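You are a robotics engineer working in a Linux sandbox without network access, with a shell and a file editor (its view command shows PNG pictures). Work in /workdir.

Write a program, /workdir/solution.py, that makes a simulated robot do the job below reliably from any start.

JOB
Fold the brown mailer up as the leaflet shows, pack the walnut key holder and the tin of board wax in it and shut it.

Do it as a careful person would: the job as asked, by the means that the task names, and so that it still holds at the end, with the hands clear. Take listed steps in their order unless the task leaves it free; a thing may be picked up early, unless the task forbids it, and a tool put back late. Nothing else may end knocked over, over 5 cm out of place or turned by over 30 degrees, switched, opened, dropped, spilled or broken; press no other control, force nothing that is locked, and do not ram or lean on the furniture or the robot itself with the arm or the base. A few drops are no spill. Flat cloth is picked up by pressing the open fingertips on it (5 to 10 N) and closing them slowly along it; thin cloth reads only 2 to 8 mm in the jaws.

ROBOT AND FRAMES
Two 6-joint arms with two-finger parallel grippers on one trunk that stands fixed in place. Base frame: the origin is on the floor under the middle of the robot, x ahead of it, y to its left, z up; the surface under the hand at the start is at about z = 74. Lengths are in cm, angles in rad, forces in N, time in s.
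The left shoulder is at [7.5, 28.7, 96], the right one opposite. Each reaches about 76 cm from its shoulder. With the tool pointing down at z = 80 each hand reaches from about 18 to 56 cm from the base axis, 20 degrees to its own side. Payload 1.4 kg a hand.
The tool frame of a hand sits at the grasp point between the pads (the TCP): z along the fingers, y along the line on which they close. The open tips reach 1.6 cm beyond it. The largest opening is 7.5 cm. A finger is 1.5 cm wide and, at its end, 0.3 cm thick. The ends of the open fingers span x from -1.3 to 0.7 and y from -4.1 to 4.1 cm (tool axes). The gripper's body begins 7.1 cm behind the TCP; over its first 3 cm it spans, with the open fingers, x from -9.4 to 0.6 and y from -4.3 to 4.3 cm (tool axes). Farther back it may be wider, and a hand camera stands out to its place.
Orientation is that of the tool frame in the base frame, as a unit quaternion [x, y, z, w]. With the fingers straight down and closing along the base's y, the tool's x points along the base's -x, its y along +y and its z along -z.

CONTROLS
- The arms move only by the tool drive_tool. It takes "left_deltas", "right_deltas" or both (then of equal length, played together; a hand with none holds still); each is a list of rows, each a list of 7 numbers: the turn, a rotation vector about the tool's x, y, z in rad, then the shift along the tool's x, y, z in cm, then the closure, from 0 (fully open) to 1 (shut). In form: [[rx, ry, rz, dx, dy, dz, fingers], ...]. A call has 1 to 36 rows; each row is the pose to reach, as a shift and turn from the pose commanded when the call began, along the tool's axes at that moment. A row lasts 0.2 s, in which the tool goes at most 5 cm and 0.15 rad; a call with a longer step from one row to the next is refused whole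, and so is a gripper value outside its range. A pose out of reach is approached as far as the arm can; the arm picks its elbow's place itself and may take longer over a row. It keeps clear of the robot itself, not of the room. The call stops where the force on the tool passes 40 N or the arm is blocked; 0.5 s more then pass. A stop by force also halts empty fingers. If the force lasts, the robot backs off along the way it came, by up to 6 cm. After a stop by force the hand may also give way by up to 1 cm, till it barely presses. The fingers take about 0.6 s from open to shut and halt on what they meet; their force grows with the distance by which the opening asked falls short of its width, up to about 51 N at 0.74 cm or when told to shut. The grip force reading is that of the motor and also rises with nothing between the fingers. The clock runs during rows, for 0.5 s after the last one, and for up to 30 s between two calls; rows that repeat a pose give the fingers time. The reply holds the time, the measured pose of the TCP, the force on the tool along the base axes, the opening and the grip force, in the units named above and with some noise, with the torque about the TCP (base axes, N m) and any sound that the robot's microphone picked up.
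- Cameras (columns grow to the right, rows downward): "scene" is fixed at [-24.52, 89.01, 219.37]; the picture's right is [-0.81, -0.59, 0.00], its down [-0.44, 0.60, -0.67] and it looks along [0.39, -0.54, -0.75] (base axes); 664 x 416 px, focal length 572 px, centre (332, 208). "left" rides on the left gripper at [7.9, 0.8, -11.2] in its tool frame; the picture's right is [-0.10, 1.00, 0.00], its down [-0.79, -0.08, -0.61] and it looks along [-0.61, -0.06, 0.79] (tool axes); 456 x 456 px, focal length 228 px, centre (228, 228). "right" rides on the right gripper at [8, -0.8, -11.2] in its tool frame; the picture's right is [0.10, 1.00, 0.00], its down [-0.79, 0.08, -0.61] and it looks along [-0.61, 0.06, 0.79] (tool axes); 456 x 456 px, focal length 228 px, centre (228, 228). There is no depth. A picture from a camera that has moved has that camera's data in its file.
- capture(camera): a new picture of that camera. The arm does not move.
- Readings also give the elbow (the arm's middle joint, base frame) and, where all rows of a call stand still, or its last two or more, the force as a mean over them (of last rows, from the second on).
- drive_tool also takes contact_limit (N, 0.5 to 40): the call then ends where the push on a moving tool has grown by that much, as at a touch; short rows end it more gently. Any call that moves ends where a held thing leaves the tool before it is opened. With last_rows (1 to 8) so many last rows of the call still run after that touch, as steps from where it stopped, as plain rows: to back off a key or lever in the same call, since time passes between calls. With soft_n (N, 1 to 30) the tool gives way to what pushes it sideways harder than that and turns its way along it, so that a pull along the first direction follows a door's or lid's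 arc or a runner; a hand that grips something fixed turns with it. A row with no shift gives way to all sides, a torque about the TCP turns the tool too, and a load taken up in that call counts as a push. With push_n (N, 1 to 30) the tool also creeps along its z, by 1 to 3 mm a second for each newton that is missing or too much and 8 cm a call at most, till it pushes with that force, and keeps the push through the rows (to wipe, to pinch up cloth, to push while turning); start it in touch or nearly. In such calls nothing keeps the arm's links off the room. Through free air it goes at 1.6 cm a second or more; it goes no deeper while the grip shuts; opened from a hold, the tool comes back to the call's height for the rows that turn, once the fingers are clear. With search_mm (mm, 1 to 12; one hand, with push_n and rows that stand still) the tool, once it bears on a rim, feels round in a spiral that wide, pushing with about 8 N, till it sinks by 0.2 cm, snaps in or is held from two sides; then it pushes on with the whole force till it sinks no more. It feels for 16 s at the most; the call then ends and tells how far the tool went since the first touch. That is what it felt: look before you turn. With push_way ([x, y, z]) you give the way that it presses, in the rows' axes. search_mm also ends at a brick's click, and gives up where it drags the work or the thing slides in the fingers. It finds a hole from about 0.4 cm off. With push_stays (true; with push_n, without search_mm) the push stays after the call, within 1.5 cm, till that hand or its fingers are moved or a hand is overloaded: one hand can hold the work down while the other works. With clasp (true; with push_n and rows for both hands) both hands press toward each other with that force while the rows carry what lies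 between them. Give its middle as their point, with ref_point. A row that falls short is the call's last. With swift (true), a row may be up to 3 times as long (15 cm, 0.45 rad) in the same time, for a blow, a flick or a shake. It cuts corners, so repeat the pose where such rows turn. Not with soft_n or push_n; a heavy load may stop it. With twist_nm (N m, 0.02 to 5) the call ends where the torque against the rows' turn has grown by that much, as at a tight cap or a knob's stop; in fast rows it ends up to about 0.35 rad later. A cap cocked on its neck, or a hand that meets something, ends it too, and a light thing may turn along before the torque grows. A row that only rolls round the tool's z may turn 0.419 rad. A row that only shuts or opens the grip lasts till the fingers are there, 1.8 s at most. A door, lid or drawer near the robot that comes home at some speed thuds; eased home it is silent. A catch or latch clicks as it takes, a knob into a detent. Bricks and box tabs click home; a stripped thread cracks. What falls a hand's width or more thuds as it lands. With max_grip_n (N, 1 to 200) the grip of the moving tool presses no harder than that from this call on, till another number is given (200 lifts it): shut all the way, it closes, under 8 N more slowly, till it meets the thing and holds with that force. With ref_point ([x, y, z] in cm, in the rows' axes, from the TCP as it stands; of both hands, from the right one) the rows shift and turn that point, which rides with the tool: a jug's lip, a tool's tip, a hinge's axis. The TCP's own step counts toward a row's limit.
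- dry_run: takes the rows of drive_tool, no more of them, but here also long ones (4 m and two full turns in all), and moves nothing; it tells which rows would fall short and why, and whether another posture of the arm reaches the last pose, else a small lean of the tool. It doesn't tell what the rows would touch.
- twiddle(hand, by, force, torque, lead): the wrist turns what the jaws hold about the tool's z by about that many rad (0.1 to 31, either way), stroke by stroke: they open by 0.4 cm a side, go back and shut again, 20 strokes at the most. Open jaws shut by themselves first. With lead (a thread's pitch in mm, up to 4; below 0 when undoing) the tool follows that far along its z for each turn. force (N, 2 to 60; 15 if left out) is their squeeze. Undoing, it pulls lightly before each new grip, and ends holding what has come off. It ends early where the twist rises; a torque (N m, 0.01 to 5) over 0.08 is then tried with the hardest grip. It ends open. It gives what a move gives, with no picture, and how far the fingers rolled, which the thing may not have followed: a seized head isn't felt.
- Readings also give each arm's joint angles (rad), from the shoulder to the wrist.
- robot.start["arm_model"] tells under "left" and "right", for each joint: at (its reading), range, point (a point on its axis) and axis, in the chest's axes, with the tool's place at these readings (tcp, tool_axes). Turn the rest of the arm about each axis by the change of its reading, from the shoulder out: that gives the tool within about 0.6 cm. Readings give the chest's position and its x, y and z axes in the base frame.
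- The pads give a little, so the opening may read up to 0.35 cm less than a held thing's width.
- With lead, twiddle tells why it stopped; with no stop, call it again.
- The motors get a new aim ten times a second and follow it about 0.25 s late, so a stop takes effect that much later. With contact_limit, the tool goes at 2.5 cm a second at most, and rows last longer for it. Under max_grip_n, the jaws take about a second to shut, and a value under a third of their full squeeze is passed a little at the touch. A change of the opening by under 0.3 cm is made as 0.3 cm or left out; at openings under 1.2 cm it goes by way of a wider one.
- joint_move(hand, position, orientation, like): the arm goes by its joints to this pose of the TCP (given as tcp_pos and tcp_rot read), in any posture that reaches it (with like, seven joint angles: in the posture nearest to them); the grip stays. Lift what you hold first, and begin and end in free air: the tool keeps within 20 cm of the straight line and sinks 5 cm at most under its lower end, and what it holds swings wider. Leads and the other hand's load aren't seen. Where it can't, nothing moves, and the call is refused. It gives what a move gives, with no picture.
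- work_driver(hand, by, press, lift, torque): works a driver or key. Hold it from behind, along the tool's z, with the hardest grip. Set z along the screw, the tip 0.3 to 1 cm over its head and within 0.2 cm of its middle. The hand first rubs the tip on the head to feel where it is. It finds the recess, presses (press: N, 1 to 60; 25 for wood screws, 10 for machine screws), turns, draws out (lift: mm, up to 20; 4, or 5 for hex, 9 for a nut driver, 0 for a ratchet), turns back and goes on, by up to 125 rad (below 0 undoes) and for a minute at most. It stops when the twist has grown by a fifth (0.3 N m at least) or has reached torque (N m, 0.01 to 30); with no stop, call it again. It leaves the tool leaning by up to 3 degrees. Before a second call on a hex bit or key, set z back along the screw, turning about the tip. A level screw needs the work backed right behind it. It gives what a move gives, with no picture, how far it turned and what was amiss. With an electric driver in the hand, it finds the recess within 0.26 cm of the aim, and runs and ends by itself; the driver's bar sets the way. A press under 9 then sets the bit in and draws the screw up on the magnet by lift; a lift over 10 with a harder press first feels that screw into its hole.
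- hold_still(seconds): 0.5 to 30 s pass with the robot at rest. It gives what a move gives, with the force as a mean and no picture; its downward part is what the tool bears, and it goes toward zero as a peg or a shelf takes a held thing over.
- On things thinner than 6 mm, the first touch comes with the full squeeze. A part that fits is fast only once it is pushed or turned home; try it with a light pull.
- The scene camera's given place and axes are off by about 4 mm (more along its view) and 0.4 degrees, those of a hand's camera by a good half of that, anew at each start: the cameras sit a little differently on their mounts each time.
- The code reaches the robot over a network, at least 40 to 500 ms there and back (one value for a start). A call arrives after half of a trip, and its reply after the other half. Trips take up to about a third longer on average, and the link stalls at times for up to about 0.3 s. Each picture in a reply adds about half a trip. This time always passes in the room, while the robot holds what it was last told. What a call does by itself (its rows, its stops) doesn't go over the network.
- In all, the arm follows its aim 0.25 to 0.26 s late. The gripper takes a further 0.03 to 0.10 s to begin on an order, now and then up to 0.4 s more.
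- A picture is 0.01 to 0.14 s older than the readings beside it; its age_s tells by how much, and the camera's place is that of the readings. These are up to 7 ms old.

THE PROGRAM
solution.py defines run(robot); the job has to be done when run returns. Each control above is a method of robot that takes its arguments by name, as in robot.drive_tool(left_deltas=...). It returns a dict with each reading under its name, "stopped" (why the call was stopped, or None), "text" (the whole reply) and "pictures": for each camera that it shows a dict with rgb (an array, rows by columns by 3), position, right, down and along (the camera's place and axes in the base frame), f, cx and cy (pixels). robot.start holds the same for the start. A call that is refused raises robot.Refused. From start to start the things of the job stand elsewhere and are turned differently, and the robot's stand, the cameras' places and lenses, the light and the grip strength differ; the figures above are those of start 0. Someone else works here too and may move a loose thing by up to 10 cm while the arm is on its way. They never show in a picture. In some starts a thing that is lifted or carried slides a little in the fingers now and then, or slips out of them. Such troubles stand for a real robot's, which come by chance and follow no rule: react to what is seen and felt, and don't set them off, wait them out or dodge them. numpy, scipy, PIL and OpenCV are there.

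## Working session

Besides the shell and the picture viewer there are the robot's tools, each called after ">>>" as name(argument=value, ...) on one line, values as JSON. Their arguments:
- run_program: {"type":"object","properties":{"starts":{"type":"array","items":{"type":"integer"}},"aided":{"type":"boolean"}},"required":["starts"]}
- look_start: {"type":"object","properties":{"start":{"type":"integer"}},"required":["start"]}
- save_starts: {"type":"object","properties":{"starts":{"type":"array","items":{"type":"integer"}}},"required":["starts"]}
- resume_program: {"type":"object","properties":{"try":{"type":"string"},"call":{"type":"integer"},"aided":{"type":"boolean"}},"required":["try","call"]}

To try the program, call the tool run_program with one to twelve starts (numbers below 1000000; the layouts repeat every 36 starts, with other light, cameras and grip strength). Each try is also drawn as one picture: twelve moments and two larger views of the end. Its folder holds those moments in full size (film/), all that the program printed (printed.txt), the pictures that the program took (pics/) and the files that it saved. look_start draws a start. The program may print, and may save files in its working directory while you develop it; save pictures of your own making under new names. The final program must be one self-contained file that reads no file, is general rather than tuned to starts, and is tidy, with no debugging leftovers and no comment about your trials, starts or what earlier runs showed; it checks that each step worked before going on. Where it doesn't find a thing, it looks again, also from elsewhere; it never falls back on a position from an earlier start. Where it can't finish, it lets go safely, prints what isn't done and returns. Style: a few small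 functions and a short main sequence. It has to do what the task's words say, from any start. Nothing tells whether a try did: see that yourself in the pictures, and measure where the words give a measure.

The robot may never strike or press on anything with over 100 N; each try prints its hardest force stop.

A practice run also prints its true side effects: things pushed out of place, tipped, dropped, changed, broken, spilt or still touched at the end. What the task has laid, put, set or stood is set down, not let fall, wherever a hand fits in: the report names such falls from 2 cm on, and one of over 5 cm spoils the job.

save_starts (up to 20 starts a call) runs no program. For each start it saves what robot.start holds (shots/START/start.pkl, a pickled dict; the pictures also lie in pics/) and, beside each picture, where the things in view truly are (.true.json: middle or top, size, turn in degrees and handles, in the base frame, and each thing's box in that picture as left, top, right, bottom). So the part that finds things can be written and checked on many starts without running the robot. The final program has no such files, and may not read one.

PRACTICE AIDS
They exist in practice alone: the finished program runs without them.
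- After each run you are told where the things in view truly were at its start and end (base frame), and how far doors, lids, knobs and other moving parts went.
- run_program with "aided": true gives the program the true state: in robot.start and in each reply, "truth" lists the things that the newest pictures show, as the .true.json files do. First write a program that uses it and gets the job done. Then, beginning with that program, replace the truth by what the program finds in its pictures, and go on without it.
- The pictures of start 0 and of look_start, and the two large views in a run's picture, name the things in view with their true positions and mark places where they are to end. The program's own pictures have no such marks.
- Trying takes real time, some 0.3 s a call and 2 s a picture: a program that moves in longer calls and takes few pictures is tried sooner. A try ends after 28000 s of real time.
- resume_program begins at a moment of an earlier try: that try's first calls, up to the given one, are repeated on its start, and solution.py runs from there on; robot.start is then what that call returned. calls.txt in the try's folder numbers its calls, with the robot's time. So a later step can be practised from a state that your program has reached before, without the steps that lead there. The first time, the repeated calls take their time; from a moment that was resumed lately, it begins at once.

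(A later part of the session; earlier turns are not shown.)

```bash
cd /workdir && cat src/i_lid.py
```

```text
def fold_wing(cell, hand):
    """Push a wing round with one finger while the other goes behind the lid, and squeeze the two together."""
    holder = cell.other(hand)
    bring(cell, holder, cell.benched(-90 - 20 * hand.side, y=2), 1.5)
    take(cell, holder, face_grip('lid', holder.side, 4.5, 21.8, -130, 90))
    carry(cell, [cell.mailer], 4)
    cell.look(1, 3, 0.2, {'lid': 4})
    cell.note('clamped', holder)
    side, wing, start = hand.side, ('wing', hand.side), cell.mailer

    def step(angle):
        azimuth, state = np.interp(angle, (90, 180), (38, 0)), start.bent(wing, angle)
        touch, gap = state.on(wing, 12.7 * side, 19.2, -CARD / 2), np.interp(angle, (30, 90, 180), (3, 6, 0.6))
        if angle >= 90:
            gap = 8.3 * np.cos(np.radians(angle / 2))
        across = state.way(*bearing(azimuth - 90) * (side, 1, 1))
        return dict(at=touch - across * gap / 2, tool=slanted(state, side, azimuth, 50), point=TIP, gap=gap, rows=2)

    approach(cell, hand, step(-30), 3, 6)
    cell.move({hand: [step(a) for a in sweep(-30, 175)] + [dict(gap=0, rows=3)]}, 1.5)
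    caught = 1.5 * CARD < hand.width < 4 * CARD
    cell.move({hand: [step(a) for a in sweep(175, 90, 20)] + [dict(gap=7.5, rows=2), backed(dict(step(90), gap=7.5), 9)]}, 1.5)
    if not caught:
        raise Stuck(f'the {hand.name} hand missed the wing')
    cell.mailer = start.bent(wing, rest_angle(cell, 178))
    stand_by(cell, hand)
    let_go(cell, holder, back=10)


def fold_tuck(cell, hand, most=112):
    """Grip the tuck and bend it, with the lid leaning back so that the hand needn't go low."""
    hold_front(cell, cell.right, 140)
    bear_down(cell, cell.benched(-85, y=MIDDLE))
    take(cell, hand, face_grip('tuck', hand.side, 1.5, 26, -130, 90))
    start, rest = cell.mailer, rest_angle(cell, most)
    bent = start.bent('tuck', most).bent('lid', -17)
    carry(cell, between(start, bent))
    cell.see('bent', hand)
    carry(cell, between(bent, start.bent('tuck', rest).bent('lid', 0)))
    let_go(cell, hand)
    stand_by(cell, hand)
    bear_down(cell, cell.benched(-102, y=9))


def round_tuck(state, side, panel, pitch, gap=7.5):
    """The step that sets one finger on the tuck or on the lid, the other lying a gap away across their crease."""
    across, out = state.way(0, np.cos(np.radians(pitch)), np.sin(np.radians(pitch))), state.way(side, 0, 0)
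    tool = axes(side * np.cross(across, out) - 0.6 * out, out)
    at, finger = (state.on('tuck', -side, 26.9, -0.3), -1) if panel == 'tuck' else (state.on('lid', -side, 21.2, -CARD / 2), 1)
    return dict(at=at, tool=tool, point=TIP + vec(0.5, finger * np.sign(across @ tool[:, 1]) * gap / 2, 0), gap=gap, rows=2)


def lower_lid(cell, hand):
    """Press down on the tuck till the lid is half shut, with the wings going in."""
    start = cell.mailer.bent('tuck', min(cell.mailer['tuck'], rest_angle(cell, 120)))
    states = [start.bent('tuck', start['tuck'] - 15)] + [start.bent('tuck', start['tuck'] + 10).bent('lid', a) for a in sweep(start['lid'] - 8, 48)]
    steps = [round_tuck(state, hand.side, 'tuck', np.interp(state['lid'], (0, 50), (8, 0))) for state in states]
    cell.move({hand: [swing(hand, backed(steps[0], 4), 7.5)] + steps}, 1.5, max_grip_n=200)
    cell.mailer = states[-1]
    cell.look(1, 3, creases={'lid': 8, 'tuck': 8})


def stop_behind(cell, hand):
    """Set the shut fingers against the back wall, so that the box can't slide away."""
    pose = dict(at=cell.mailer.at(2.5 * hand.side, 6.7, 3.5), tool=slanted(cell.mailer, hand.side, 8, 42, 80), point=TIP)
    approach(cell, hand, dict(pose, at=pose['at'] + cell.mailer.way(0, 1.5, 0)), 0, 10)
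    cell.move({hand: [pose]}, 1)


def tuck_in(cell, hand):
    """Bend the tuck between the fingers till it points behind the front wall, and take the lid down with it."""
    stop, rest = cell.other(hand), cell.mailer['tuck'] - 10

    def step(state):
        pose = round_tuck(state, hand.side, 'tuck', state['lid'] + state['tuck'] / 2 - 92, 0.5 + 6.6 * np.cos(np.radians(state['tuck'] / 2)))
        return dict(pose, push=(state['tuck'] - rest) / 18 * state.frame('tuck')[0][:, 2])

    def bend(lid, tuck):
        states = between(cell.mailer, cell.mailer.bent('lid', lid).bent('tuck', tuck))
        cell.move({hand: [step(state) for state in states], stop: [dict(push=cell.mailer.way(0, (rest - tuck) / 30, 0), rows=2 * len(states))]}, 1.5)
        cell.mailer = states[-1]
        cell.see('bend', hand)

    bend(46, 85)
    for lid in (48, 52, 52):
        bend(lid, 116)
        cell.look(1, 4, creases={'lid': 10, 'tuck': 15})
        cell.note('bent', hand)
        if cell.mailer['lid'] < 32:
            raise Stuck('the finger has slipped off the tuck')
        if lid > 50 and cell.mailer['tuck'] > 108:
            break
        rest -= max(112 - cell.mailer['tuck'], 0)
    bend(70, 114)


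def shut_lid(cell, hand):
    stop = cell.other(hand)
    if cell.mailer['lid'] < 25:
        bring(cell, stop, cell.benched(-102, y=9), 2.5)
    lower_lid(cell, hand)
    cell.note('lowered', hand)
    stop_behind(cell, stop)
    tuck_in(cell, hand)
    start, behind = cell.mailer, stop.aimed()[0] + cell.mailer.way(0, 2, 0)
    cell.move({hand: [dict(round_tuck(start.bent('lid', 76), hand.side, 'lid', 30, 4.5), push=-2 * UP, rows=6)],
               stop: [dict(rows=6), dict(at=behind), dict(at=behind + start.way(10 * stop.side, 0, 7))]}, 1.5)
    stand_by(cell, stop)
    cell.mailer = start.bent('lid', 66).bent('tuck', 103)
    cell.look(1, 3, creases={'lid': 18})
    cell.note('held', hand)
    if cell.mailer['lid'] < 45:
        raise Stuck('the finger has slipped off the tuck')
    cell.move({hand: [dict(round_tuck(cell.mailer.bent('lid', a), hand.side, 'lid', 26, 4.5), push=-2 * UP) for a in sweep(76, 90, 5)]}, 1.5)
    cell.move({hand: [dict(push=-force * UP, rows=4) for force in (5, 10)]})
    cell.move({hand: [dict(rows=3), dict(at=hand.aimed()[0] + 1.5 * UP, rows=5), dict(at=hand.aimed()[0] + 8 * UP)]})
    stand_by(cell, hand)
    cell.mailer = cell.mailer.bent('lid', 74)
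    cell.look(1, 3, creases={'lid': 14})
    if cell.mailer['lid'] < 68:
        cell.mailer = cell.mailer.bent('tuck', 50)
        raise Stuck('the tuck has not gone in')


def press_lid(cell, hand):
    """Press a nearly shut lid home."""
    pose = dict(at=cell.mailer.at(0, -3.5, 6.45), tool=slanted(cell.mailer, hand.side, 0, 30), point=TIP)
    approach(cell, hand, dict(pose, at=pose['at'] + 3 * UP), 0, 5)
    cell.move({hand: [dict(pose, push=-force * UP, rows=5) for force in (2, 8, 14)]}, 0.7)
    cell.move({hand: [dict(rows=3), dict(at=pose['at'] + 8 * UP)]})
```

```bash
cd /workdir && cat src/f_moves.py
```

```text
FOLD_GIVES = 17  # degrees that a crease bends without keeping any of it
FOLD_SPRING = 0.0175  # N cm per degree, for each cm of a crease


def rest_angle(cell, bent):
    return cell.keeps * (bent - FOLD_GIVES)


def bend_for(cell, rest):
    return FOLD_GIVES + rest / cell.keeps


def sweep(first, last, step=10):
    return first + (last - first) * shares(abs(last - first) / step)


def face_grip(panel, side, u, v, heading, camera):
    """A hold on a panel by its faces, given as for the right side of the flat mailer.

    The fingertips lie at u, v and point along the heading; the camera stands at +90 or -90 degrees to it."""
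    mirror = vec(side, 1, 1)
    return panel, vec(u, v, 0) * mirror, axes(bearing(heading) * mirror, bearing(heading + camera) * mirror)


def hold_pose(mailer, hold):
    spin, shift = mailer.frame(hold[0])
    return dict(at=spin @ hold[1] + shift, tool=spin @ hold[2], point=TIP)


def backed(pose, distance):
    return dict(pose, at=pose['at'] - distance * pose['tool'][:, 2])


def swing(hand, pose, gap):
    """A step by the joints to a pose."""
    joints = hand.posture(pose['at'], pose['tool'], pose.get('point', TIP))
    if joints is None:
        raise Stuck(f'the {hand.name} hand does not reach {np.round(pose["at"], 1)}')
    return dict(joints=joints, point=pose.get('point', TIP), gap=gap)


def lookout(hand, target, azimuth=105, elevation=38, distance=42):
    """A step to a pose at the hand's own side from which its camera sees the target clear of the fingers."""
    azimuth *= -hand.side
    tool = axes(-bearing(azimuth, elevation + 15), bearing(azimuth))
    return swing(hand, dict(at=target + distance * bearing(azimuth, elevation), tool=tool, point=hand.mount[0]), 7.5)


def stand_by(cell, *hands):
    cell.move({hand: [lookout(hand, cell.mailer.at(0, 0, 3))] for hand in hands})


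def shut(cell, hand, panel, **doubts):
    """Close the fingers on a panel and note how they hold it."""
    cell.move({hand: [dict(gap=0, point=TIP, rows=4)]}, max_grip_n=200)
    if hand.width < 0.12:
        raise Stuck(f'the {hand.name} hand missed the {panel}')
    cell.look(**{'creases': {panel: 5}, **doubts})
    note_hold(cell, hand, panel)


def note_hold(cell, hand, panel):
    (spin, shift), (at, tool) = cell.mailer.frame(panel), hand.pose(TIP)
    spot, facing = spin.T @ (at - shift) * (1, 1, 0) + WALL / 2 * (panel[0] == 'outer') * UP, spin.T @ tool * vec(1, 1, 0)[:, None]
    hand.hold = panel, spot, axes(facing[:, 2], facing[:, 0])


def fork(cell, hand, hold, gap=3.5, run_up=5.0):
    """Bring the open fingers round a panel."""
    pose = hold_pose(cell.mailer, hold)
    cell.move({hand: [swing(hand, dict(pose, at=backed(pose, run_up + 1)['at'] + 3 * UP), gap), backed(pose, run_up)]}, max_grip_n=200)
    cell.look(creases={hold[0]: 2})
    cell.move({hand: [hold_pose(cell.mailer, hold)]}, 1.5)
    cell.settle(hand, 1, 0.2)


def take(cell, hand, hold):
    fork(cell, hand, hold)
    shut(cell, hand, hold[0])


def carry(cell, states, press=0.0, spot=None):
    """Move what the hands hold as it moves through these states, pressing down at the fingers or at a spot of the floor."""

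    def step(hand, state):
        pose = hold_pose(state, hand.hold)
        at = state.at(*spot, 0) if spot else pose['at']
        return dict(pose, at=at, point=TIP + (at - pose['at']) @ pose['tool'], push=-press * UP)

    cell.move({hand: [step(hand, state) for state in states] for hand in cell.hands.values() if hand.hold}, 2.0)
    cell.mailer = states[-1].moved()


def let_go(cell, hand, gap=3.5, back=7.0):
    at, tool = hand.pose(TIP)
    hand.hold = None
    cell.move({hand: [dict(at=at, tool=tool, point=TIP, rows=2), dict(gap=gap, rows=3), dict(at=at - back * tool[:, 2])]}, 2.0)
    hand.trim = np.zeros(6)


def between(first, last):
    """States of the mailer that lead from one to another."""
    spin, bend = rotvec(last.axes @ first.axes.T), last.angles - first.angles
    states = []
    for k in shares(max(np.linalg.norm(spin) / 0.15, np.abs(bend).max() / 10)):
        states.append(first.moved((last.place - first.place) * k, rot(spin * k)))
        states[-1].angles = first.angles + bend * k
    return states


def set_down(cell, goal):
    """Carry the mailer, just off the table, to a place on it."""
    lifted = cell.mailer.moved(1.5 * UP)
    carry(cell, [lifted] + between(lifted, goal.moved(1.5 * UP)) + [goal])


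def slanted(mailer, side, azimuth, lean, roll=0):
    """A tool that leans from the vertical toward the azimuth (as for the right side), its camera on that side too."""
    mirror = vec(side, 1, 1)
    return mailer.axes @ axes(-bearing(azimuth, 90 - lean) * mirror, bearing(azimuth, -lean) * mirror) @ turn(UP, side * roll)


def behind_panel(cell, state, panel, spot, tool, length, rest):
    """The step that sets the shut fingertips on a panel's outer face and bears its crease's spring."""
    normal, (point, axis) = state.frame(panel)[0][:, 2], state.hinge(panel)
    touch = state.on(panel, *spot, 0)
    force = length * FOLD_SPRING * max(state[panel] - max(rest, rest_angle(cell, state[panel])), 0) / np.linalg.norm(np.cross(axis, touch - point))
    return dict(at=touch - normal * (CARD / 2 + np.abs(normal @ tool) @ (0.6, 0.3, 0)), tool=tool, point=TIP, push=force * normal)


def approach(cell, hand, pose, gap, distance=8, aside=0):
    """Swing to a place back from a pose, and go in along the fingers."""
    far = backed(pose, distance)
    cell.move({hand: [swing(hand, dict(far, at=far['at'] + cell.mailer.way(2 * hand.side, -aside, 1)), gap), far, backed(pose, 2)]}, max_grip_n=200)


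def press_home(cell, hand, step, way, most=22):
    """Press harder till the fingertips have come as far along the way as the step asks."""
    for _ in range(3):
        miss = step['at'] - hand.pose()[0]
        if miss @ way < 0.25 or np.linalg.norm(hand.push) > most:
            break
        cell.move({hand: [dict(push=hand.push + 3.5 * miss * min(1, 2 / np.linalg.norm(miss)), rows=2)]})


def push_over(cell, hand, panel, length, way, goal, limit=165, others={}):
    """Bend a crease with the shut fingertips, so far that it comes to rest near the goal.

    The way gives, for some angles of the crease, the spot to push on and the tool's slant, as for the right side."""
    most = min(bend_for(cell, goal), limit)
    for _ in range(4):
        start, rest = cell.mailer, cell.mailer[panel]

        def step(angle):
            u, v, *slant = [np.interp(angle, list(way), part) for part in zip(*way.values())]
            return behind_panel(cell, start.bent(panel, angle), panel, (hand.side * u, v), slanted(start, hand.side, *slant), length, rest)

        if rest > goal - 7:
            return
        sprung = max(rest, rest_angle(cell, most))
        approach(cell, hand, step(rest - 26), 0, aside=8 * (PANELS[panel][1][1] >= 0 and PANELS[panel][0] != 'front'))
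        there, back = [step(a) for a in sweep(rest - 36, most)], [step(a) for a in sweep(most, sprung - 15, 20)]
        cell.move({hand: there}, 1.5)
        press_home(cell, hand, there[-1], start.bent(panel, most).frame(panel)[0][:, 2])
        cell.move({hand: back + [backed(back[-1], 7)]}, 1.5)
        cell.mailer = start.bent(panel, (rest + 2 * sprung) / 3)
        cell.look(0.3, 1.5, creases={PANELS[panel][0]: 7, panel: max((sprung - rest) / 3, 7), **others})
        cell.note('rest')
        most = min(most + np.clip((goal - cell.mailer[panel]) / cell.keeps, 0, 15), limit + 12)
    if cell.mailer[panel] < goal - 12:
        raise Stuck(f'the {panel} does not stay bent')
```

```bash
cd /workdir && cat src/g_fold.py
```

```text
def tipped(mailer, degrees):
    """The mailer with its floor raised about the front crease."""
    return mailer.moved(spin=turn(mailer.way(1, 0, 0), degrees), about=mailer.at(0, -5.9, 0))


def leaning(hand, spot):
    """A tool that points down at the spot, leaning toward its shoulder, with the camera on that side."""
    home = (hand.pivots[1] - spot) * (1, 1, 0)
    return axes(-UP - np.tan(np.radians(np.interp(np.linalg.norm(home), (26, 36, 42, 56), (8, 23, 23, 37)))) * unit(home), home)


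def slide_blank(cell, goal):
    """Press both hands on the flat blank and slide it a stroke nearer to the goal."""
    mailer, middle = cell.mailer, vec(0, 5, 0.15)
    shift, spin = 1.15 * (goal.at(*middle) - mailer.at(*middle)), np.clip(1.5 * wrapped(goal.yaw - mailer.yaw), -60, 60)  # the fingertips slip
    across, press = bearing(90 - spin / 2), -6 * UP
    spots = {hand: mailer.at(*middle) - 10.5 * hand.side * across for hand in cell.hands.values()}
    cell.move({hand: [swing(hand, dict(at=spot + 7 * UP, tool=leaning(hand, spot)), 0), dict(at=spot + 1.5 * UP)] for hand, spot in spots.items()})
    cell.move({hand: [dict(at=spot, rows=3), dict(push=press, rows=2)] for hand, spot in spots.items()})
    states = [mailer.moved(shift * min(2 * k, 1), turn(UP, spin * k ** 2), mailer.at(*middle)) for k in np.linspace(0, 1, 13)]
    ways = {hand: [state.at(*mailer.axes.T @ (spot - mailer.place)) for state in states] for hand, spot in spots.items()}
    cell.move({hand: [dict(at=spot, tool=leaning(hand, spot), push=press + 4 * unit(spot - last + 0.001), rows=2) for last, spot in zip(way, way[1:])]
               for hand, way in ways.items()}, 5)
    cell.move({hand: [dict(at=hand.pose()[0], rows=2), dict(at=hand.pose()[0] + 7 * UP, gap=7.5)] for hand in spots})
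    cell.mailer = mailer.moved(0.8 * shift, turn(UP, 0.6 * spin), mailer.at(*middle))
    cell.look(2, 8)


def pinch_up_front(cell):
    """Press one finger on the front crease, pinch the wall's edge with the other and roll the wall off the table."""
    hand, mailer = cell.left, cell.mailer
    tool, crease = axes(mailer.way(0, 0.035, -1), mailer.way(-1, 0, 0)), mailer.way(-1, 0, 0)
    inner, press = np.sign(tool[:, 1] @ mailer.way(0, 1, 0)), -24 * UP
    cell.move({hand: [dict(at=mailer.at(-4, -5.7, 3), tool=tool, point=(0, inner * 3.5, 1.6), gap=7, rows=5)]}, max_grip_n=200)
    cell.look()
    cell.move({hand: [dict(at=mailer.at(-4, -5.7, 0.6))]}, 1)
    cell.settle(hand)
    cell.move({hand: [dict(at=mailer.at(-4, -5.7, 0.15), rows=3), dict(point=(0, inner * 2, 1.6), push=press, rows=8)]}, 0.5)
    cell.move({hand: [dict(gap=0, at=hand.aimed()[0] + mailer.way(0, 0.25, 0), push=press, rows=2)]}, max_grip_n=16)
    cell.move({hand: [dict(point=(0, inner * (hand.width / 2 + 0.1), 1.6), push=press, rows=3), dict(tool=turn(crease, 6) @ tool, push=press)]}, 1)
    cell.move({hand: [dict(tool=turn(crease, 32) @ tool, push=press)]}, 1, max_grip_n=10)
    cell.move({hand: [dict(gap=7.5, rows=4), dict(at=hand.aimed()[0] + mailer.way(0, -3, 5))]}, max_grip_n=200)
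    hand.trim = np.zeros(6)
    cell.mailer = mailer.bent('front', 10)
    cell.look(0.7, 2, creases={'front': 6})


def pin(cell, hand, u, v, azimuth, lean, gap):
    """Press both open fingertips on the floor, the hand leaning to its own side."""
    pose, force = dict(at=cell.mailer.at(u, v, 0.15), tool=slanted(cell.mailer, hand.side, azimuth, lean), point=(0.6, 0, 1.6)), 18
    cell.move({hand: [swing(hand, backed(pose, 11), gap), backed(pose, 1.5)]})
    cell.move({hand: [pose, dict(push=-force * UP, rows=5)]}, 0.7)


def unpin(cell, hand):
    at, tool = hand.aimed()
    cell.move({hand: [dict(rows=4), dict(at=at - 9 * tool[:, 2])]})


def scoop_front(cell):
    """Slide one finger under the edge of the front wall, raise the wall on it and close on it."""
    hand, mailer = cell.left, cell.mailer
    tool = hold_pose(mailer.bent('front', 58), face_grip('front', -1, 0, 0, 118, -90))['tool']

    def under(angle, depth):
        """The lower finger lies this deep under the wall's edge."""
        wall = mailer.bent('front', angle)
        lift = wall.frame('front')[0] @ vec(0, 4, (11 + 0.35 * angle) / 6)
        return dict(at=wall.on('front', -3.5, -12.2, -0.15) + depth * mailer.bent('front', 58).frame('front')[0][:, 1], push=lift)

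    lower = -np.sign(tool[2, 1])
    before = dict(at=under(mailer['front'], 0)['at'] + mailer.way(0, -1.4, 0.4), tool=tool, point=(0.6, lower * 2, 1.6))
    cell.move({hand: [swing(hand, dict(before, at=backed(before, 1)['at'] + 3 * UP), 4), before]})
    pin(cell, cell.right, 7, 0, -50, 38, 4.5)
    cell.look(creases={'front': 2})
    mailer, rest = cell.mailer, cell.mailer['front']
    depth = min((6.3 * np.sin(np.radians(rest)) - 0.16) / np.sin(np.radians(58)), 2.6)
    start = under(rest, depth)['at']
    cell.move({hand: [dict(at=start + mailer.way(0, -1.5, 0.15))]}, 1)
    cell.settle(hand)
    cell.move({hand: [dict(at=start + mailer.way(0, -1, 0)), dict(at=start + mailer.way(0, 0.4, 0))]}, 0.4)
    cell.note('under', hand)
    cell.move({hand: [under(a, np.interp(a, (10, 40, 58), (depth, depth + 0.3, 2.9))) for a in sweep(rest, 58, 5)]}, 0.7)
    cell.mailer = mailer.bent('front', 55)
    cell.look(creases={'front': 8})
    cell.note('raised', hand)
    cell.move({hand: [dict(gap=0, point=(0.6, lower * 0.15, 1.6), push=hand.push, rows=5)]})
    shut(cell, hand, 'front')


def crease_front(cell):
    """Bend the held front wall far over, so that it stays up, and learn how much of a bend the card keeps."""
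    hand, flat = cell.left, cell.mailer.laid()
    carry(cell, [flat.bent('front', a) for a in sweep(flat['front'], 145)], 7)
    cell.mailer = flat.bent('front', 138)
    cell.look(1, 3, 0.3, {'front': 6})
    bent, flat = cell.mailer['front'], cell.mailer.laid()
    cell.note('bent', hand)
    carry(cell, [flat.bent('front', a) for a in sweep(bent, rest_angle(cell, bent))])
    set_down(cell, cell.benched(-55, 3, cell.bench[1] - 2))
    let_go(cell, hand)
    stand_by(cell, hand)
    cell.look(1, 3, 0.1, {'front': 9})
    cell.keeps = np.clip(cell.mailer['front'] / (bent - FOLD_GIVES), 0.56, 0.78)


def fold_front(cell, hand):
    """Slide the blank to the working place, get hold of its front wall and crease that."""
    goal = cell.benched(-55, 4)
    for _ in range(16):
        if np.linalg.norm(cell.mailer.place - goal.place) < 2.5 and abs(wrapped(cell.mailer.yaw - goal.yaw)) < 7:
            break
        slide_blank(cell, goal)
        cell.note('slid')
    else:
        raise Stuck('the blank does not slide')
    cell.move({cell.right: [lookout(cell.right, cell.mailer.place, elevation=34, distance=52)]})
    for _ in range(4):
        if cell.mailer['front'] < 8:
            pinch_up_front(cell)
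            cell.note('pinch')
    if cell.mailer['front'] < 8:
        raise Stuck('the front wall stays flat')
    scoop_front(cell)
    unpin(cell, cell.right)
    stand_by(cell, cell.right)
    set_down(cell, cell.benched(-55, 4))
    cell.look(1, 3, 0.1, {'front': 4})
    note_hold(cell, hand, 'front')
    crease_front(cell)


def pitch(mailer):
    return np.degrees(np.arcsin(mailer.axes[2, 1]))


def take_back_ear(cell):
    """Hold the blank off the table by its front wall, and grip its left back ear."""
    ear, flat = ('back ear', -1), cell.mailer.laid()
    aloft = tipped(cell.benched(-48, 3, min(cell.bench[1] + 2, 14)).bent('front', flat['front'] - 40), 10).moved(4 * UP)
    carry(cell, [flat.moved(2 * UP)] + between(flat.moved(2 * UP), aloft))
    for _ in range(3):
        cell.look(0.5, 2, 0.5, {'back': 2}, {'front': 10})
        cell.note('lifted', cell.right)
        if abs(pitch(cell.mailer) - 11) < 4:
            break
        carry(cell, [tipped(cell.mailer, 11 - pitch(cell.mailer))])
    _, spot, facing = face_grip(ear, -1, 12.8, 9.3, -143, 90)
    fork(cell, cell.left, (ear, spot - 0.9 * UP, turn((0, 1, 0), 25) @ facing), 4.5)
    cell.note('forked', cell.left)
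    cell.mailer = cell.mailer.bent(ear, 25).hung('front', cell.mailer['front'] + 8)
    shut(cell, cell.left, ear, lift=0.3, creases={ear: 6, 'back': 4}, hung={'front': 7})
    cell.note('ear', cell.left)
    carry(cell, between(cell.mailer, tipped(cell.mailer.laid().bent('back', 0).bent('front', 65), 22)))
    let_go(cell, cell.right, back=4.5)
    stand_by(cell, cell.right)
    cell.mailer = cell.mailer.bent('front', flat['front'] - 15)
    cell.look(1, 3, 0.7, {'front': 6, 'back': 4, ear: 5})


def crease_back(cell, most):
    hand, ear, start = cell.left, ('back ear', -1), cell.mailer.laid()

    def state(angle):
        swung = start.moved(spin=turn(UP, np.interp(angle, (40, 130), (0, -74 - start.yaw))), about=start.at(-9.8, -5.9, 0))
        return tipped(swung, np.interp(angle, (0, 50, 90, 130), (22, 8, 5, 0))).bent('back', angle).bent(ear, np.interp(angle, (0, 40, 100, 160), (25, 20, 0, -33)))

    for part in ((0, 70), (70, most)):
        carry(cell, [state(a) for a in sweep(*part)], 5)
        cell.look(1, 3, 0.7, {'back': 7, 'lid': 2, ear: 6})
        cell.note('back', hand)
    bent, flat = cell.mailer['back'], cell.mailer.laid()
    carry(cell, between(flat, tipped(cell.benched(-86), 2).bent('back', rest_angle(cell, bent)).bent(ear, -10)))
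    let_go(cell, hand)
    stand_by(cell, hand)
    cell.look(1, 3, 0.2, {'back': 7, 'lid': 3, ear: 7, ('back ear', 1): 7, ('wing', -1): 5})


def fold_back(cell, hand):
    take(cell, cell.right, face_grip('front', 1, 3, -9.5, 122, -90))
    take_back_ear(cell)
    crease_back(cell, min(bend_for(cell, 89), 163))


def stand_front(cell, hand):
    bring(cell, hand, cell.benched(-86))
    pin(cell, cell.left, -6.5, 1.2, -4, 40, 0)
    push_over(cell, hand, 'front', 19, {0: (6, -10.5, -50, 24, -60)}, 91, others={('front ear', side): 18 for side in (1, -1)})


def turn_ears_in(cell, hand):
    hold_front(cell, cell.other(hand))
    bear_down(cell, cell.benched(-105 if hand is cell.right else -90))
    push_over(cell, hand, ('back ear', hand.side), 6, {0: (13.4, 8.9, 0, 55, 90), 60: (13.4, 8.4, 0, 55, 90), 100: (13.4, 7.9, -40, 55, 90), 140: (13.4, 7.4, -40, 55, 90)}, 79)
    if hand is cell.right:
        stand_by(cell, hand)
        bear_down(cell, cell.benched(-90))
    push_over(cell, hand, ('front ear', hand.side), 6, {0: (13.8, -8.6, -22, 45, 0), 90: (13.8, -8.2, -22, 45, 0), 148: (13.8, -7.8, 0, 45, 0)}, 79)


def hold_front(cell, hand, heading=128):
    take(cell, hand, face_grip('front', hand.side, 5.5 - (heading - 128) / 9, -9.7, heading, -90))


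def bear_down(cell, goal):
    """Slide the mailer to a place by its front wall, and press it on the table there."""
    carry(cell, between(cell.mailer, goal.bent('front', 88)), 1)
    carry(cell, [cell.mailer], 8)
    cell.look(1, 3, 0.1, {'front': 4})


def bring(cell, hand, goal, within=3.5):
    """Slide the mailer to a place, unless it lies near it already."""
    if np.linalg.norm(cell.mailer.place - goal.place) > within or abs(wrapped(cell.mailer.yaw - goal.yaw)) > 3 * within:
        hold_front(cell, hand)
        bear_down(cell, goal)
        let_go(cell, hand)
        stand_by(cell, hand)


def rolled(mailer, side, outer, over):
    """With a side wall raised by one angle and its inner half bent over by another."""
    return mailer.bent(('outer', side), outer).bent(('top', side), over / 2).bent(('inner', side), over / 2)


def round_wall(state, side, pitch=None, gap=0.0, depth=4.2, height=None, lean=25, v=-1):
    """The step that sets the upper finger on a side's inner wall; the other is a gap below it, or on the outer wall."""
    upper = state.on(('inner', side), side * (16.8 + depth), v, -CARD / 2)
    if height:
        across = upper - state.on(('outer', side), side * (9.82 + height), v, -CARD / 2)
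        gap, across = np.linalg.norm(across), unit(across)
    else:
        across = state.way(-side * np.sin(np.radians(pitch)), 0, np.cos(np.radians(pitch)))
    back = state.way(0, 1, 0)
    tool = axes(side * np.cross(across, back) + np.tan(np.radians(lean)) * back, -back)
    return dict(at=upper - across * max(gap / 2, 0.3), tool=tool, point=TIP, gap=gap)


def hold_back_ear(cell, hand):
    """Grip a back ear and press it on the floor, which stands the back wall upright."""
    take(cell, hand, face_grip(('back ear', hand.side), hand.side, 12.4, 8.7, -137, 90))
    carry(cell, between(cell.mailer, cell.mailer.laid().bent('back', 90).bent(('back ear', hand.side), 88)), 3)
    carry(cell, [cell.mailer.bent('back', 92)], 8)
    cell.look(0.5, 2, 0.1, {'front': 4, 'back': 5})


def hold_side(cell, hand):
    """Grip a finished side wall from above."""
    panel, spot, facing = face_grip(('outer', hand.side), hand.side, 13, -1, 155, 90)
    take(cell, hand, (panel, spot + WALL / 2 * UP, facing))
    carry(cell, between(cell.mailer, cell.benched(-90)), 1)
    cell.look(0.5, 2, 0.1, {'back': 4})


def raise_side(cell, hand):
    """Tilt the mailer by the other hand, and bring the shut fingers under the side wall."""
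    side, flat = hand.side, cell.mailer.laid()
    tilted = flat.moved(spin=turn(flat.way(0, -side, 0), 10), about=flat.at(-9.8 * side, 0, 0)).bent(('outer', -side), flat['outer', -side] + 10 * (flat['outer', -side] < 45))
    under = dict(round_wall(flat, side, 28), at=flat.at(21 * side, -1, 1.6))
    cell.move({hand: [swing(hand, backed(dict(under, at=under['at'] + 1.5 * UP), 9), 0)]})
    carry(cell, between(flat, tilted), 4)
    cell.mailer = tilted.bent(('outer', side), flat['outer', side] - 4)
    cell.look(0.5, 1.5, 0.5, {('outer', side): 3, ('outer', -side): 3, 'back': 3})
    cell.note('tilted')
    cell.move({hand: [dict(under, at=under['at'] + flat.way(4 * side, 0, 0.5)), under, round_wall(rolled(flat, side, 20, 10), side, 28)]}, 1.5)
    carry(cell, between(cell.mailer.bent(('outer', side), 0), flat), 8)
    cell.mailer = rolled(flat, side, 20, 12)
    cell.look(0.5, 1.5, 0.1, {('outer', side): 8, ('top', side): 4, ('inner', side): 4, 'back': 3})
    cell.note('raised', hand)


def stand_side(cell, hand):
    """Swing a side wall up, opening the fingers on the way so that the lower one comes behind its outer half."""
    side, flat = hand.side, cell.mailer.laid()
    steps = [round_wall(rolled(flat, side, a, 0.4 * a), side, 27, np.interp(a, (35, 65), (0, 7.3)), np.interp(a, (20, 50), (4.2, 2.4))) for a in sweep(20, 80)]
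    cell.move({hand: [dict(step, rows=2) for step in steps]}, 1.5)
    cell.mailer = rolled(flat, side, 80, 12)


def stand_sprung_side(cell, hand):
    """Swing up a side wall that has sprung open, with the lower finger behind its outer half."""
    side, flat = hand.side, cell.mailer.laid()
    tool = round_wall(flat, side, 30)['tool']
    steps = [dict(at=rolled(flat, side, a, 0).on(('outer', side), 13.6 * side, -1, -CARD), tool=tool, point=TIP - vec(0, 3.75, 0) * np.sign(tool[2, 1]), rows=2)
             for a in sweep(flat['outer', side] - 15, 88)]
    approach(cell, hand, steps[0], 7.5, 6)
    cell.move({hand: steps}, 1.5)
    cell.mailer = rolled(flat, side, 85, 104)


def roll_side(cell, hand, sprung):
    """Roll a side wall's inner half over between the fingers, pressing its top flat on the way."""
    side, flat = hand.side, cell.mailer.laid()

    def step(angle):
        depth, height = np.interp(angle, (55, 90, 150), (3.7, 3.9, 4.8)), np.interp(angle, (55, 90, 150), (2.2, 2, 1.6))
        if sprung and angle < 120:  # its inner half gives nothing to push against
            return dict(round_wall(rolled(flat, side, 92, angle + 25), side, depth=3, height=3.3), rows=2)
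        return dict(round_wall(rolled(flat, side, 90, angle), side, depth=depth, height=height), push=-np.interp(angle, (40, 90), (0, 4)) * UP, rows=2)

    on_top = round_wall(rolled(flat, side, 90, 170).bent(('inner', side), 40), side, depth=2.3, height=2.2)
    cell.move({hand: [step(a) for a in sweep(45, 95)] + [dict(on_top, push=-force * UP, rows=5) for force in (4, 14)] + [step(a) for a in sweep(120, 150)]}, 1.5)
    cell.see('rolled', hand)


def squeeze_side(cell, hand):
    """Squeeze a rolled wall's halves together, and press its top with the palm till the tabs click into their slots."""
    side, flat = hand.side, cell.mailer.laid()

    def astride(gap, height):
        return dict(round_wall(flat, side, 89, lean=50), at=flat.at((10.05 - max(gap, 1) / 2) * side, 2.3, height), gap=gap, rows=4)

    cell.clicked = False
    cell.move({hand: [astride(3, 3), astride(0, 3)]}, 1.5)
    cell.see('shut', hand)
    cell.move({hand: [dict(rows=2)]}, max_grip_n=3)
    for force in (10, 18, 26):
        if not cell.clicked:
            cell.move({hand: [dict(astride(0, 1.7), push=-force * UP)]}, 1.5)
            cell.see('pressed', hand)
    cell.mailer = rolled(cell.mailer, side, 90, 180)
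    note_lock(cell, hand)
    let_go(cell, hand, 4, 10)
    cell.look(0.5, 1.5, 0.1, {('outer', side): 35})
    cell.note('squeezed', hand)
    if cell.mailer['outer', side] < 75:
        cell.mailer = cell.mailer.bent(('top', side), 40).bent(('inner', side), 64)
        raise Stuck('the side wall has sprung back')


def seat_side(cell, hand):
    """Press on the top of a rolled wall till its tabs have clicked home."""
    for v, most in ((-0.5, 22), (1.5, 28), (-1, 28)):
        pose = dict(round_wall(cell.mailer.laid(), hand.side, 36), at=cell.mailer.laid().at(8 * hand.side, v, 6.3))
        cell.move({hand: [dict(at=hand.aimed()[0] + 3 * UP, gap=0), swing(hand, dict(pose, at=pose['at'] + 5 * UP), 0), dict(pose, at=pose['at'] + 2 * UP)]})
        cell.move({hand: [dict(pose, push=-force * UP, rows=4) for force in (4, 12, most, most)]}, 1)
        cell.move({hand: [dict(rows=3), dict(at=pose['at'] + 6 * UP)]})
        note_lock(cell, hand)
        if locked(cell, hand):
            return
    raise Stuck('the tabs do not click home')


def note_lock(cell, hand):
    if cell.clicked:
        cell.fasten(*[(name, hand.side) for name in ('outer', 'top', 'inner', 'front ear', 'back ear')])


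def locked(cell, hand):
    return ('outer', hand.side) in cell.fast


def fold_side(cell, hand):
    """Fold and lock a side wall. Till the first is locked, the other hand has to hold the back wall up."""
    holder = cell.other(hand)
    first = not locked(cell, holder)
    bring(cell, holder, cell.benched(-90))
    (hold_back_ear if first else hold_side)(cell, holder)
    sprung = cell.mailer['outer', hand.side] > 35
    if not sprung:
        raise_side(cell, hand)
    if first:  # an upright back wall would jam the rising side wall with its ear, and then rub on its end
        carry(cell, between(cell.mailer, cell.mailer.bent('back', 80)), 5, (0, 5.9))
    (stand_sprung_side if sprung else stand_side)(cell, hand)
    cell.look(1, 5, 0.1, {**{(name, hand.side): 5 for name in ('outer', 'top', 'inner')}, 'back': 2, ('back ear', holder.side): 6})
    cell.note('stood', hand)
    carry(cell, [cell.mailer.bent('back', 87) if first else cell.mailer], 6, first and (0, 5.9))
    roll_side(cell, hand, sprung)
    squeeze_side(cell, hand)
    if not first and cell.bench[1] > MIDDLE + 4:
        stand_by(cell, hand)
        carry(cell, between(cell.mailer, cell.benched(-90, y=MIDDLE)), 1)
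        cell.look(1, 3)
    seat_side(cell, hand)
```

```bash
cd /workdir && cat src/d_arm.py src/h_pack.py
```

```text
JOINTS = [0, 1, 3, 4, 5, 6]
STIFFNESS = vec(8000, 8000, 8000, 1000, 1000, 1000)  # N cm per rad, of the motors
GIVE = vec(0.1, 0.06, 0.06, 0.1, 0.1, 0.1)  # how much more each joint yields than its motor reads
LAG = vec(0.0045, 0.015, 0.009, 0.009, 0.01, 0.008)  # rad by which friction holds each joint back
MOST_BEYOND = 11  # cm that a command may lie beyond the tool, before the robot takes the arm for blocked
TIP = vec(0, 0, 1.6)
HAND_CORNERS = vec((8.8, 0, -12), (0, 4.5, -5), (0, -4.5, -5), (-9, 4.5, -6), (-9, -4.5, -6), (-4, 0, -16))
TRUNK = 16.4, 86.7  # x and z of the upper front edge of the plate that bears the arms


class Stuck(Exception):
    """A step can't be done."""


class Hand:
    """One arm: its kinematics, what is known of their errors, and the pose it is aimed at."""

    def __init__(self, start, name):
        model, chest = start['arm_model'][name], vec(*start['chest position'])
        self.name, self.side = name, 1 if name == 'right' else -1
        self.zero, self.limits = np.array(model['at'])[JOINTS], np.array(model['range'])[JOINTS]
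        self.pivots, self.hinges = np.array(model['point'])[JOINTS] + chest, np.array([unit(model['axis'][j]) for j in JOINTS])
        self.home = model['tcp'] + chest, Rotation.from_matrix(np.array(model['tool_axes']).T).as_matrix()
        self.errors = np.zeros(18)  # joint offsets; shift and turn of the camera on its mount; and of the arm's base
        self.errors[16] = -0.014
        self.read(start)
        eye, camera = camera_pose(start['pictures'][name])
        self.mount = self.read_pose[1].T @ (eye - self.read_pose[0]), self.read_pose[1].T @ camera
        self.sent, self.sent_joints, self.play, self.trim = self.read_pose, self.joints, np.zeros(6), np.zeros(6)
        self.aim, self.point, self.push, self.gap = self.true_joints(self.joints), TIP, np.zeros(3), 7.5
        self.adrift = False  # whether the robot may have another aim than was sent
        self.hold = None  # the panel in its fingers, and where and how they lie on it
        self.load = None  # or the item

    def read(self, reply):
        self.read_pose = vec(*reply[self.name + '_tcp_pos']), Rotation.from_quat(reply[self.name + '_tcp_rot']).as_matrix()
        self.joints = self.solve(*self.read_pose, np.array(reply[self.name + '_joint angles'])[JOINTS])[0]
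        self.width = reply[self.name + '_grip_width']

    def chain(self, joints):
        """The tool's place and axes, and each joint's place and axis."""
        spin, shift, pivots, hinges = np.eye(3), np.zeros(3), [], []
        for hinge, pivot, angle in zip(self.hinges, self.pivots, joints - self.zero):
            pivots.append(spin @ pivot + shift)
            hinges.append(spin @ hinge)
            bend = rot(hinge * angle)
            spin, shift = spin @ bend, shift + spin @ (pivot - bend @ pivot)
        return spin @ self.home[0] + shift, spin @ self.home[1], np.array(pivots), np.array(hinges)

    def jacobian(self, joints, point=np.zeros(3)):
        place, tool, pivots, hinges = self.chain(joints)
        return np.vstack([np.cross(hinges, place + tool @ point - pivots).T, hinges.T])

    def solve(self, place, tool, joints, low=-np.inf, high=np.inf):
        """Joint angles for a tool pose, near the given ones, and by how much it is missed (cm, rad).

        Where a joint would pass its limit, the fingertips keep their place and the tool leans."""
        for _ in range(30):
            at, facing, pivots, hinges = self.chain(joints)
            tip, free = at + facing @ TIP, np.ones(6)
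            error, slope = np.r_[place + tool @ TIP - tip, cv2.Rodrigues(tool @ facing.T)[0].ravel()], np.vstack([np.cross(hinges, tip - pivots).T, hinges.T])
            for _ in range(2):
                weighted = (slope * free).T * vec(1, 1, 1, 16, 16, 16)
                step = np.linalg.solve(weighted @ (slope * free) + 0.02 * np.eye(6), weighted @ error)
                free = free * ~(((joints <= low) & (step < 0)) | ((joints >= high) & (step > 0)))
            joints = np.clip(joints + step * 0.3 / max(0.3, np.abs(step).max()), low, high)
            if np.abs(step).max() < 1e-4:
                break
        return joints, np.linalg.norm(error.reshape(2, 3), axis=1)

    def droop(self, joints):
        """By how much the arm's weight bends its joints beyond the readings."""
        place, tool, pivots, hinges = self.chain(joints)
        weights = [(2, pivots[1:3].mean(0), 13), (3, pivots[2:4].mean(0), 10), (4, pivots[3:5].mean(0), 4.5), (6, place + tool @ vec(-4, 0, -10), 10)]
        torque = sum(-weight * np.cross(hinges, middle - pivots)[:, 2] * (np.arange(6) < count) for count, middle, weight in weights)
        return GIVE * torque / STIFFNESS

    def true_joints(self, joints):
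        return joints + self.errors[:6] + self.droop(joints)

    def placed(self, joints):
        """The tool's true pose at these true joint angles."""
        (place, tool), base = self.chain(joints)[:2], rot(self.errors[15:])
        return self.pivots[1] + self.errors[12:15] + base @ (place - self.pivots[1]), base @ tool

    def reach(self, place, tool, joints):
        """The true joint angles for a true pose of the tool, and whether the arm gets there or nearly."""
        base, limits = rot(-self.errors[15:]), (self.limits + (0.06, -0.06)).T + self.errors[:6]
        joints, miss = self.solve(self.pivots[1] + base @ (place - self.errors[12:15] - self.pivots[1]), base @ tool, joints, *limits)
        return joints, bool(np.all(miss < (0.5, 0.3)))

    def posture(self, at, tool, point=TIP):
        """The joint angles that bring a point of the tool to a pose, or None where there are none."""
        found = [self.reach(at - tool @ vec(*point), tool, vec(0.5, 0.8, 1.2, 0.8, 1.57, roll)) for roll in (0.0, 1.5, -1.5)]
        return min((joints for joints, reached in found if reached), key=lambda joints: np.abs(self.placed(joints)[1] - tool).sum(), default=None)

    def fits(self, at, tool, slack):
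        """Whether the fingertips get to a pose, leaning by no more than the slack, with the hand clear of the trunk."""
        joints = self.posture(at, tool)
        if joints is None or joints[2] < 0.3:
            return False
        place, facing = self.placed(joints)
        x, _, z = (place + HAND_CORNERS @ facing.T).T
        return np.linalg.norm(rotvec(facing @ tool.T)) < slack and np.hypot((x - TRUNK[0]).clip(0), (z - TRUNK[1]).clip(0)).min() > 3.2

    def actual(self, joints):
        """The true joint angles at these readings, under the present command."""
        return self.true_joints(joints) - GIVE * (self.sent_joints - joints)

    def pose(self, point=None):
        """Where a point of the tool truly is, and the tool's axes."""
        place, tool = self.placed(self.actual(self.joints))
        return place + tool @ (self.point if point is None else point), tool

    def aimed(self, point=None):
        place, tool = self.placed(self.aim)
        return place + tool @ (self.point if point is None else point), tool

    def force(self):
        """The force with which the tool's point presses, judged by how far the joints lag."""
        slope = self.jacobian(self.joints, self.point)[:3].T / (LAG * STIFFNESS)[:, None]
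        return np.linalg.lstsq(slope, (self.sent_joints - self.trim - self.joints) / LAG, rcond=None)[0]

    def camera(self, joints):
        """The camera's true pose at these readings, and how it changes with the errors."""
        joints, offset = self.actual(joints), self.mount[0] + self.errors[6:9]
        place, tool = self.placed(joints)
        eye, by_base = place + tool @ offset, np.eye(6)
        by_base[:3, 3:] = skew(self.pivots[1] - eye)
        return eye, tool @ rot(self.errors[9:12]) @ self.mount[1], np.hstack([self.jacobian(joints, offset), np.kron(np.eye(2), tool), by_base])

    def command(self, joints, push):
        """The joint angles to ask for, so that the arm truly gets to these and presses with this force."""
        self.play = np.clip(self.play + (joints - self.aim) / 0.002, -1, 1)
        self.aim, self.push = joints, push
        beyond = self.jacobian(joints, self.point)[:3].T @ push / STIFFNESS
        beyond *= MOST_BEYOND / max(MOST_BEYOND, np.linalg.norm(self.jacobian(joints)[:3] @ beyond))
        asked = 2 * joints - self.true_joints(joints) + (beyond + 0.8 * LAG * self.play) * (1 + GIVE) + self.trim
        return np.clip(asked, *(self.limits + (0.02, -0.02)).T)

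    def plan(self, steps, speed):
        """Rows of (joint angles, gap) through the steps: dicts with any of at, tool, point, gap, push, rows, joints."""
        rows = []
        for step in steps:
            self.point, self.gap = vec(*step.get('point', self.point)), step.get('gap', self.gap)
            (place, tool), joints, push = self.aimed(), self.aim, self.push
            if 'joints' in step:
                way = [joints + (step['joints'] - joints) * k for k in shares(np.abs(step['joints'] - joints).max() / 0.04 / speed)]
            else:
                shift, spin = step.get('at', place) - place, rotvec(step.get('tool', tool) @ tool.T)
                way = []
                for k in shares(max(np.linalg.norm(shift) / speed, np.linalg.norm(spin) * 25 / speed, step.get('rows', 1))):
                    facing = rot(spin * k) @ tool
                    joints, reached = self.reach(place + shift * k - facing @ self.point, facing, joints)
                    if not reached:
                        raise Stuck(f'the {self.name} hand does not reach {np.round(place + shift * k, 1)} {joints}')
                    way.append(joints)
            more = vec(*step.get('push', (0, 0, 0))) - push
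            rows += [(self.command(q, push + more * k), self.gap) for q, k in zip(way, shares(len(way)))]
        return self.spaced(rows)

    def spaced(self, rows):
        """The rows, with more put between those that are too far apart."""
        spaced, last = [], self.sent_joints
        for joints, gap in rows:
            change = self.jacobian((joints + last) / 2) @ (joints - last)
            parts = shares(max(np.linalg.norm(change[:3]) / 4.4, np.linalg.norm(change[3:]) / 0.13))
            spaced += [(last + (joints - last) * k, gap) for k in parts]
            last = joints
        return spaced

    def deltas(self, rows):
        place, tool = self.sent
        poses = [self.chain(joints)[:2] for joints, _ in rows]
        self.sent, self.sent_joints = poses[-1], rows[-1][0]
        return [np.r_[rotvec(tool.T @ facing), tool.T @ (at - place), np.clip(1 - gap / 7.5, 0, 1)].tolist() for (at, facing), (_, gap) in zip(poses, rows)]

    def resumed(self, rows):
        """The rows that are left, to go on with them from where the arm was stopped."""
        rows = rows or [(self.sent_joints, self.gap)]
        self.sent, self.sent_joints, self.adrift = self.read_pose, self.joints, True
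        return self.spaced(rows)

    def halted(self, joints):
        """Note that a move has ended early, with about these joint angles asked for."""
        self.sent, self.sent_joints, self.adrift = self.chain(joints)[:2], joints, True
        self.aim, self.push = self.true_joints(self.joints), np.zeros(3)


def shares(count):
    count = max(1, int(np.ceil(count)))
    return np.arange(1, count + 1) / count


def upright(azimuth, lean):
    """A tool that points down, with its camera toward the azimuth and leaning that way."""
    return axes(-bearing(azimuth, 90 - lean), bearing(azimuth))


def overview(hand, x, y):
    """A step to a pose from which the hand's camera sees the table ahead of x, and y out to its own side."""
    return swing(hand, dict(at=vec(x, -hand.side * y, TABLE + 21), tool=upright(180 + 20 * hand.side, 14)), 7.5)


def find(cell, hand, item):
    for x, y in ((28, 32), (38, 44), (28, 52), (24, 22), (42, 24), (28, 40)):
        cell.move({hand: [overview(hand, x, y)]}, max_grip_n=200)
        if item.spotted(cell.picture(hand.name)) or item.spotted(cell.picture('scene')):
            return
    raise Stuck(f'the {item} is not to be seen')


def grasp_pose(hand, item):
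    """The first grasp across an item that the hand reaches clear of the trunk, and how far it leans."""
    azimuths = range(180, 320, 15) if item.round else (item.yaw, item.yaw + 180)
    for slack in (0.04, 0.25):
        for lean, azimuth in product(item.leans, azimuths):
            pose = dict(at=item.place + 0.6 * UP, tool=upright(azimuth, lean), point=(0, 0, 1.3))
            if all(hand.fits(pose['at'] + height * UP, pose['tool'], slack + height / 60) for height in (0, 5, 10)):
                return pose, lean
    raise Stuck(f'the {item} is out of reach')


def pick(cell, hand, item):
    """Look at an item from just above, grip it and lift it a little. The tool's point then lies under it."""
    if item.place is None:
        find(cell, hand, item)
    for _ in range(4):
        hover = grasp_pose(hand, item)[0]
        cell.move({hand: [swing(hand, dict(hover, at=hover['at'] + 10 * UP), 7.5), dict(at=hover['at'] + 6 * UP)]}, max_grip_n=200)
        cell.settle(hand, 1, 0.2)
        if not item.spotted(cell.picture(hand.name)):
            find(cell, hand, item)
            continue
        pose, lean = grasp_pose(hand, item)
        cell.told('seen', item)
        if np.linalg.norm(pose['at'] - hover['at']) < 3 and np.linalg.norm(rotvec(pose['tool'] @ hover['tool'].T)) < 0.4:
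            cell.move({hand: [dict(pose, at=pose['at'] + 2.5 * UP)]}, 1.5)
            cell.settle(hand, 1, 0.15)
            cell.move({hand: [pose]}, 0.7)
            cell.move({hand: [dict(gap=0, rows=6)]}, max_grip_n=25)
            at, tool = hand.pose()
            item.origin = item.place
            convey(cell, hand, item, [dict(point=hand.point - tool.T @ UP * (at[2] - TABLE), at=vec(*at[:2], TABLE + 2))], 1.5)
            return lean
    raise Stuck(f'the {item} is not found again')


def convey(cell, hand, item, steps, speed=3.0):
    """Move with an item in the fingers, and check that it is still there."""
    cell.move({hand: steps}, speed)
    hand.load = item if abs(hand.width - item.width) < 0.6 else None
    if not hand.load:
        item.place = None
        raise Stuck(f'the {item} is not in the {hand.name} hand')


def put(cell, hand, rest, shove=0.0):
    """Lower the hand's load till it stands, slide it on by the shove, and let go."""
    item = hand.load
    convey(cell, hand, item, [dict(at=rest), dict(push=-2 * UP, rows=2), dict(at=rest + shove, rows=3)], 1)
    (at, tool), hand.load, item.place = hand.aimed(), None, rest + shove
    cell.move({hand: [dict(gap=item.width + 1.2, rows=4), dict(at=at - 11 * tool[:, 2])]}, 1.5, max_grip_n=200)
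    hand.trim = np.zeros(6)


def in_the_way(cell, item):
    """Whether an item lies where the blank sweeps as it is slid and folded."""
    goal = cell.bench + (6, 2)
    middles = vec(goal, (cell.bench[0], MIDDLE), (goal + cell.mailer.at(0, 5, 0)[:2]) / 2)
    return item.origin is None and np.linalg.norm(item.place[:2] - middles, axis=1).min() < 28 + item.size[0] / 2


def park(cell, hand):
    """Move the hand's item out to its side."""
    item = cell.wares[hand]
    if item.place is None:
        return find(cell, hand, item)
    lean = pick(cell, hand, item)
    x, y = max(35 + (lean - item.leans[0]) / 3, cell.table.edge + 8), MIDDLE - 40 if item.round else cell.bench[1] + 40
    spot = cell.table.nearest_free((max(x, 34), MIDDLE - 30 * hand.side) if locked(cell, hand) else (x, y), 2 + item.size[0] / 2)
    convey(cell, hand, item, [dict(at=spot + 2.5 * UP, tool=upright(180 + 40 * item.round, lean))])
    cell.settle(hand, 1, 0.2)
    put(cell, hand, spot)
    item.yaw = 0


def pack(cell, hand):
    """Set the key holder along the back wall, or the tin before it, clear of where the tuck and the wings come down."""
    item = cell.wares[hand]
    bring(cell, hand, cell.benched(-90, y=MIDDLE))
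    if item.place is not None and grasp_pose(hand, item)[1] != item.leans[0]:
        park(cell, hand)
    lean, mailer = pick(cell, hand, item), cell.mailer
    v, shove = (-2.5, 0.9) if item.round else (3.0, 0)
    tool = upright(mailer.yaw - 90, lean) if item.round else turn(mailer.way(1, 0, 0), 17) @ upright(mailer.yaw + 180, lean)
    convey(cell, hand, item, [dict(at=mailer.at(22 * hand.side, -4, 3.5), tool=upright(180 + 30 * hand.side, lean))])
    cell.look()
    convey(cell, hand, item, [dict(at=cell.mailer.at(20 * hand.side, -5, 9.5)), dict(at=cell.mailer.at(10 * hand.side, -6, 9.5), tool=tool), dict(at=cell.mailer.at(0, -3, 9.5))])
    cell.look()
    rest = cell.mailer.at(0, v, CARD / 2 + abs(tool[2, 1]) * item.width / 2)
    convey(cell, hand, item, [dict(at=rest + cell.mailer.way(0, -v / 6, 6.5))], 1.5)
    cell.settle(hand, 1, 0.15)
    put(cell, hand, rest, cell.mailer.way(0, shove, 0))
    item.packed = True
```

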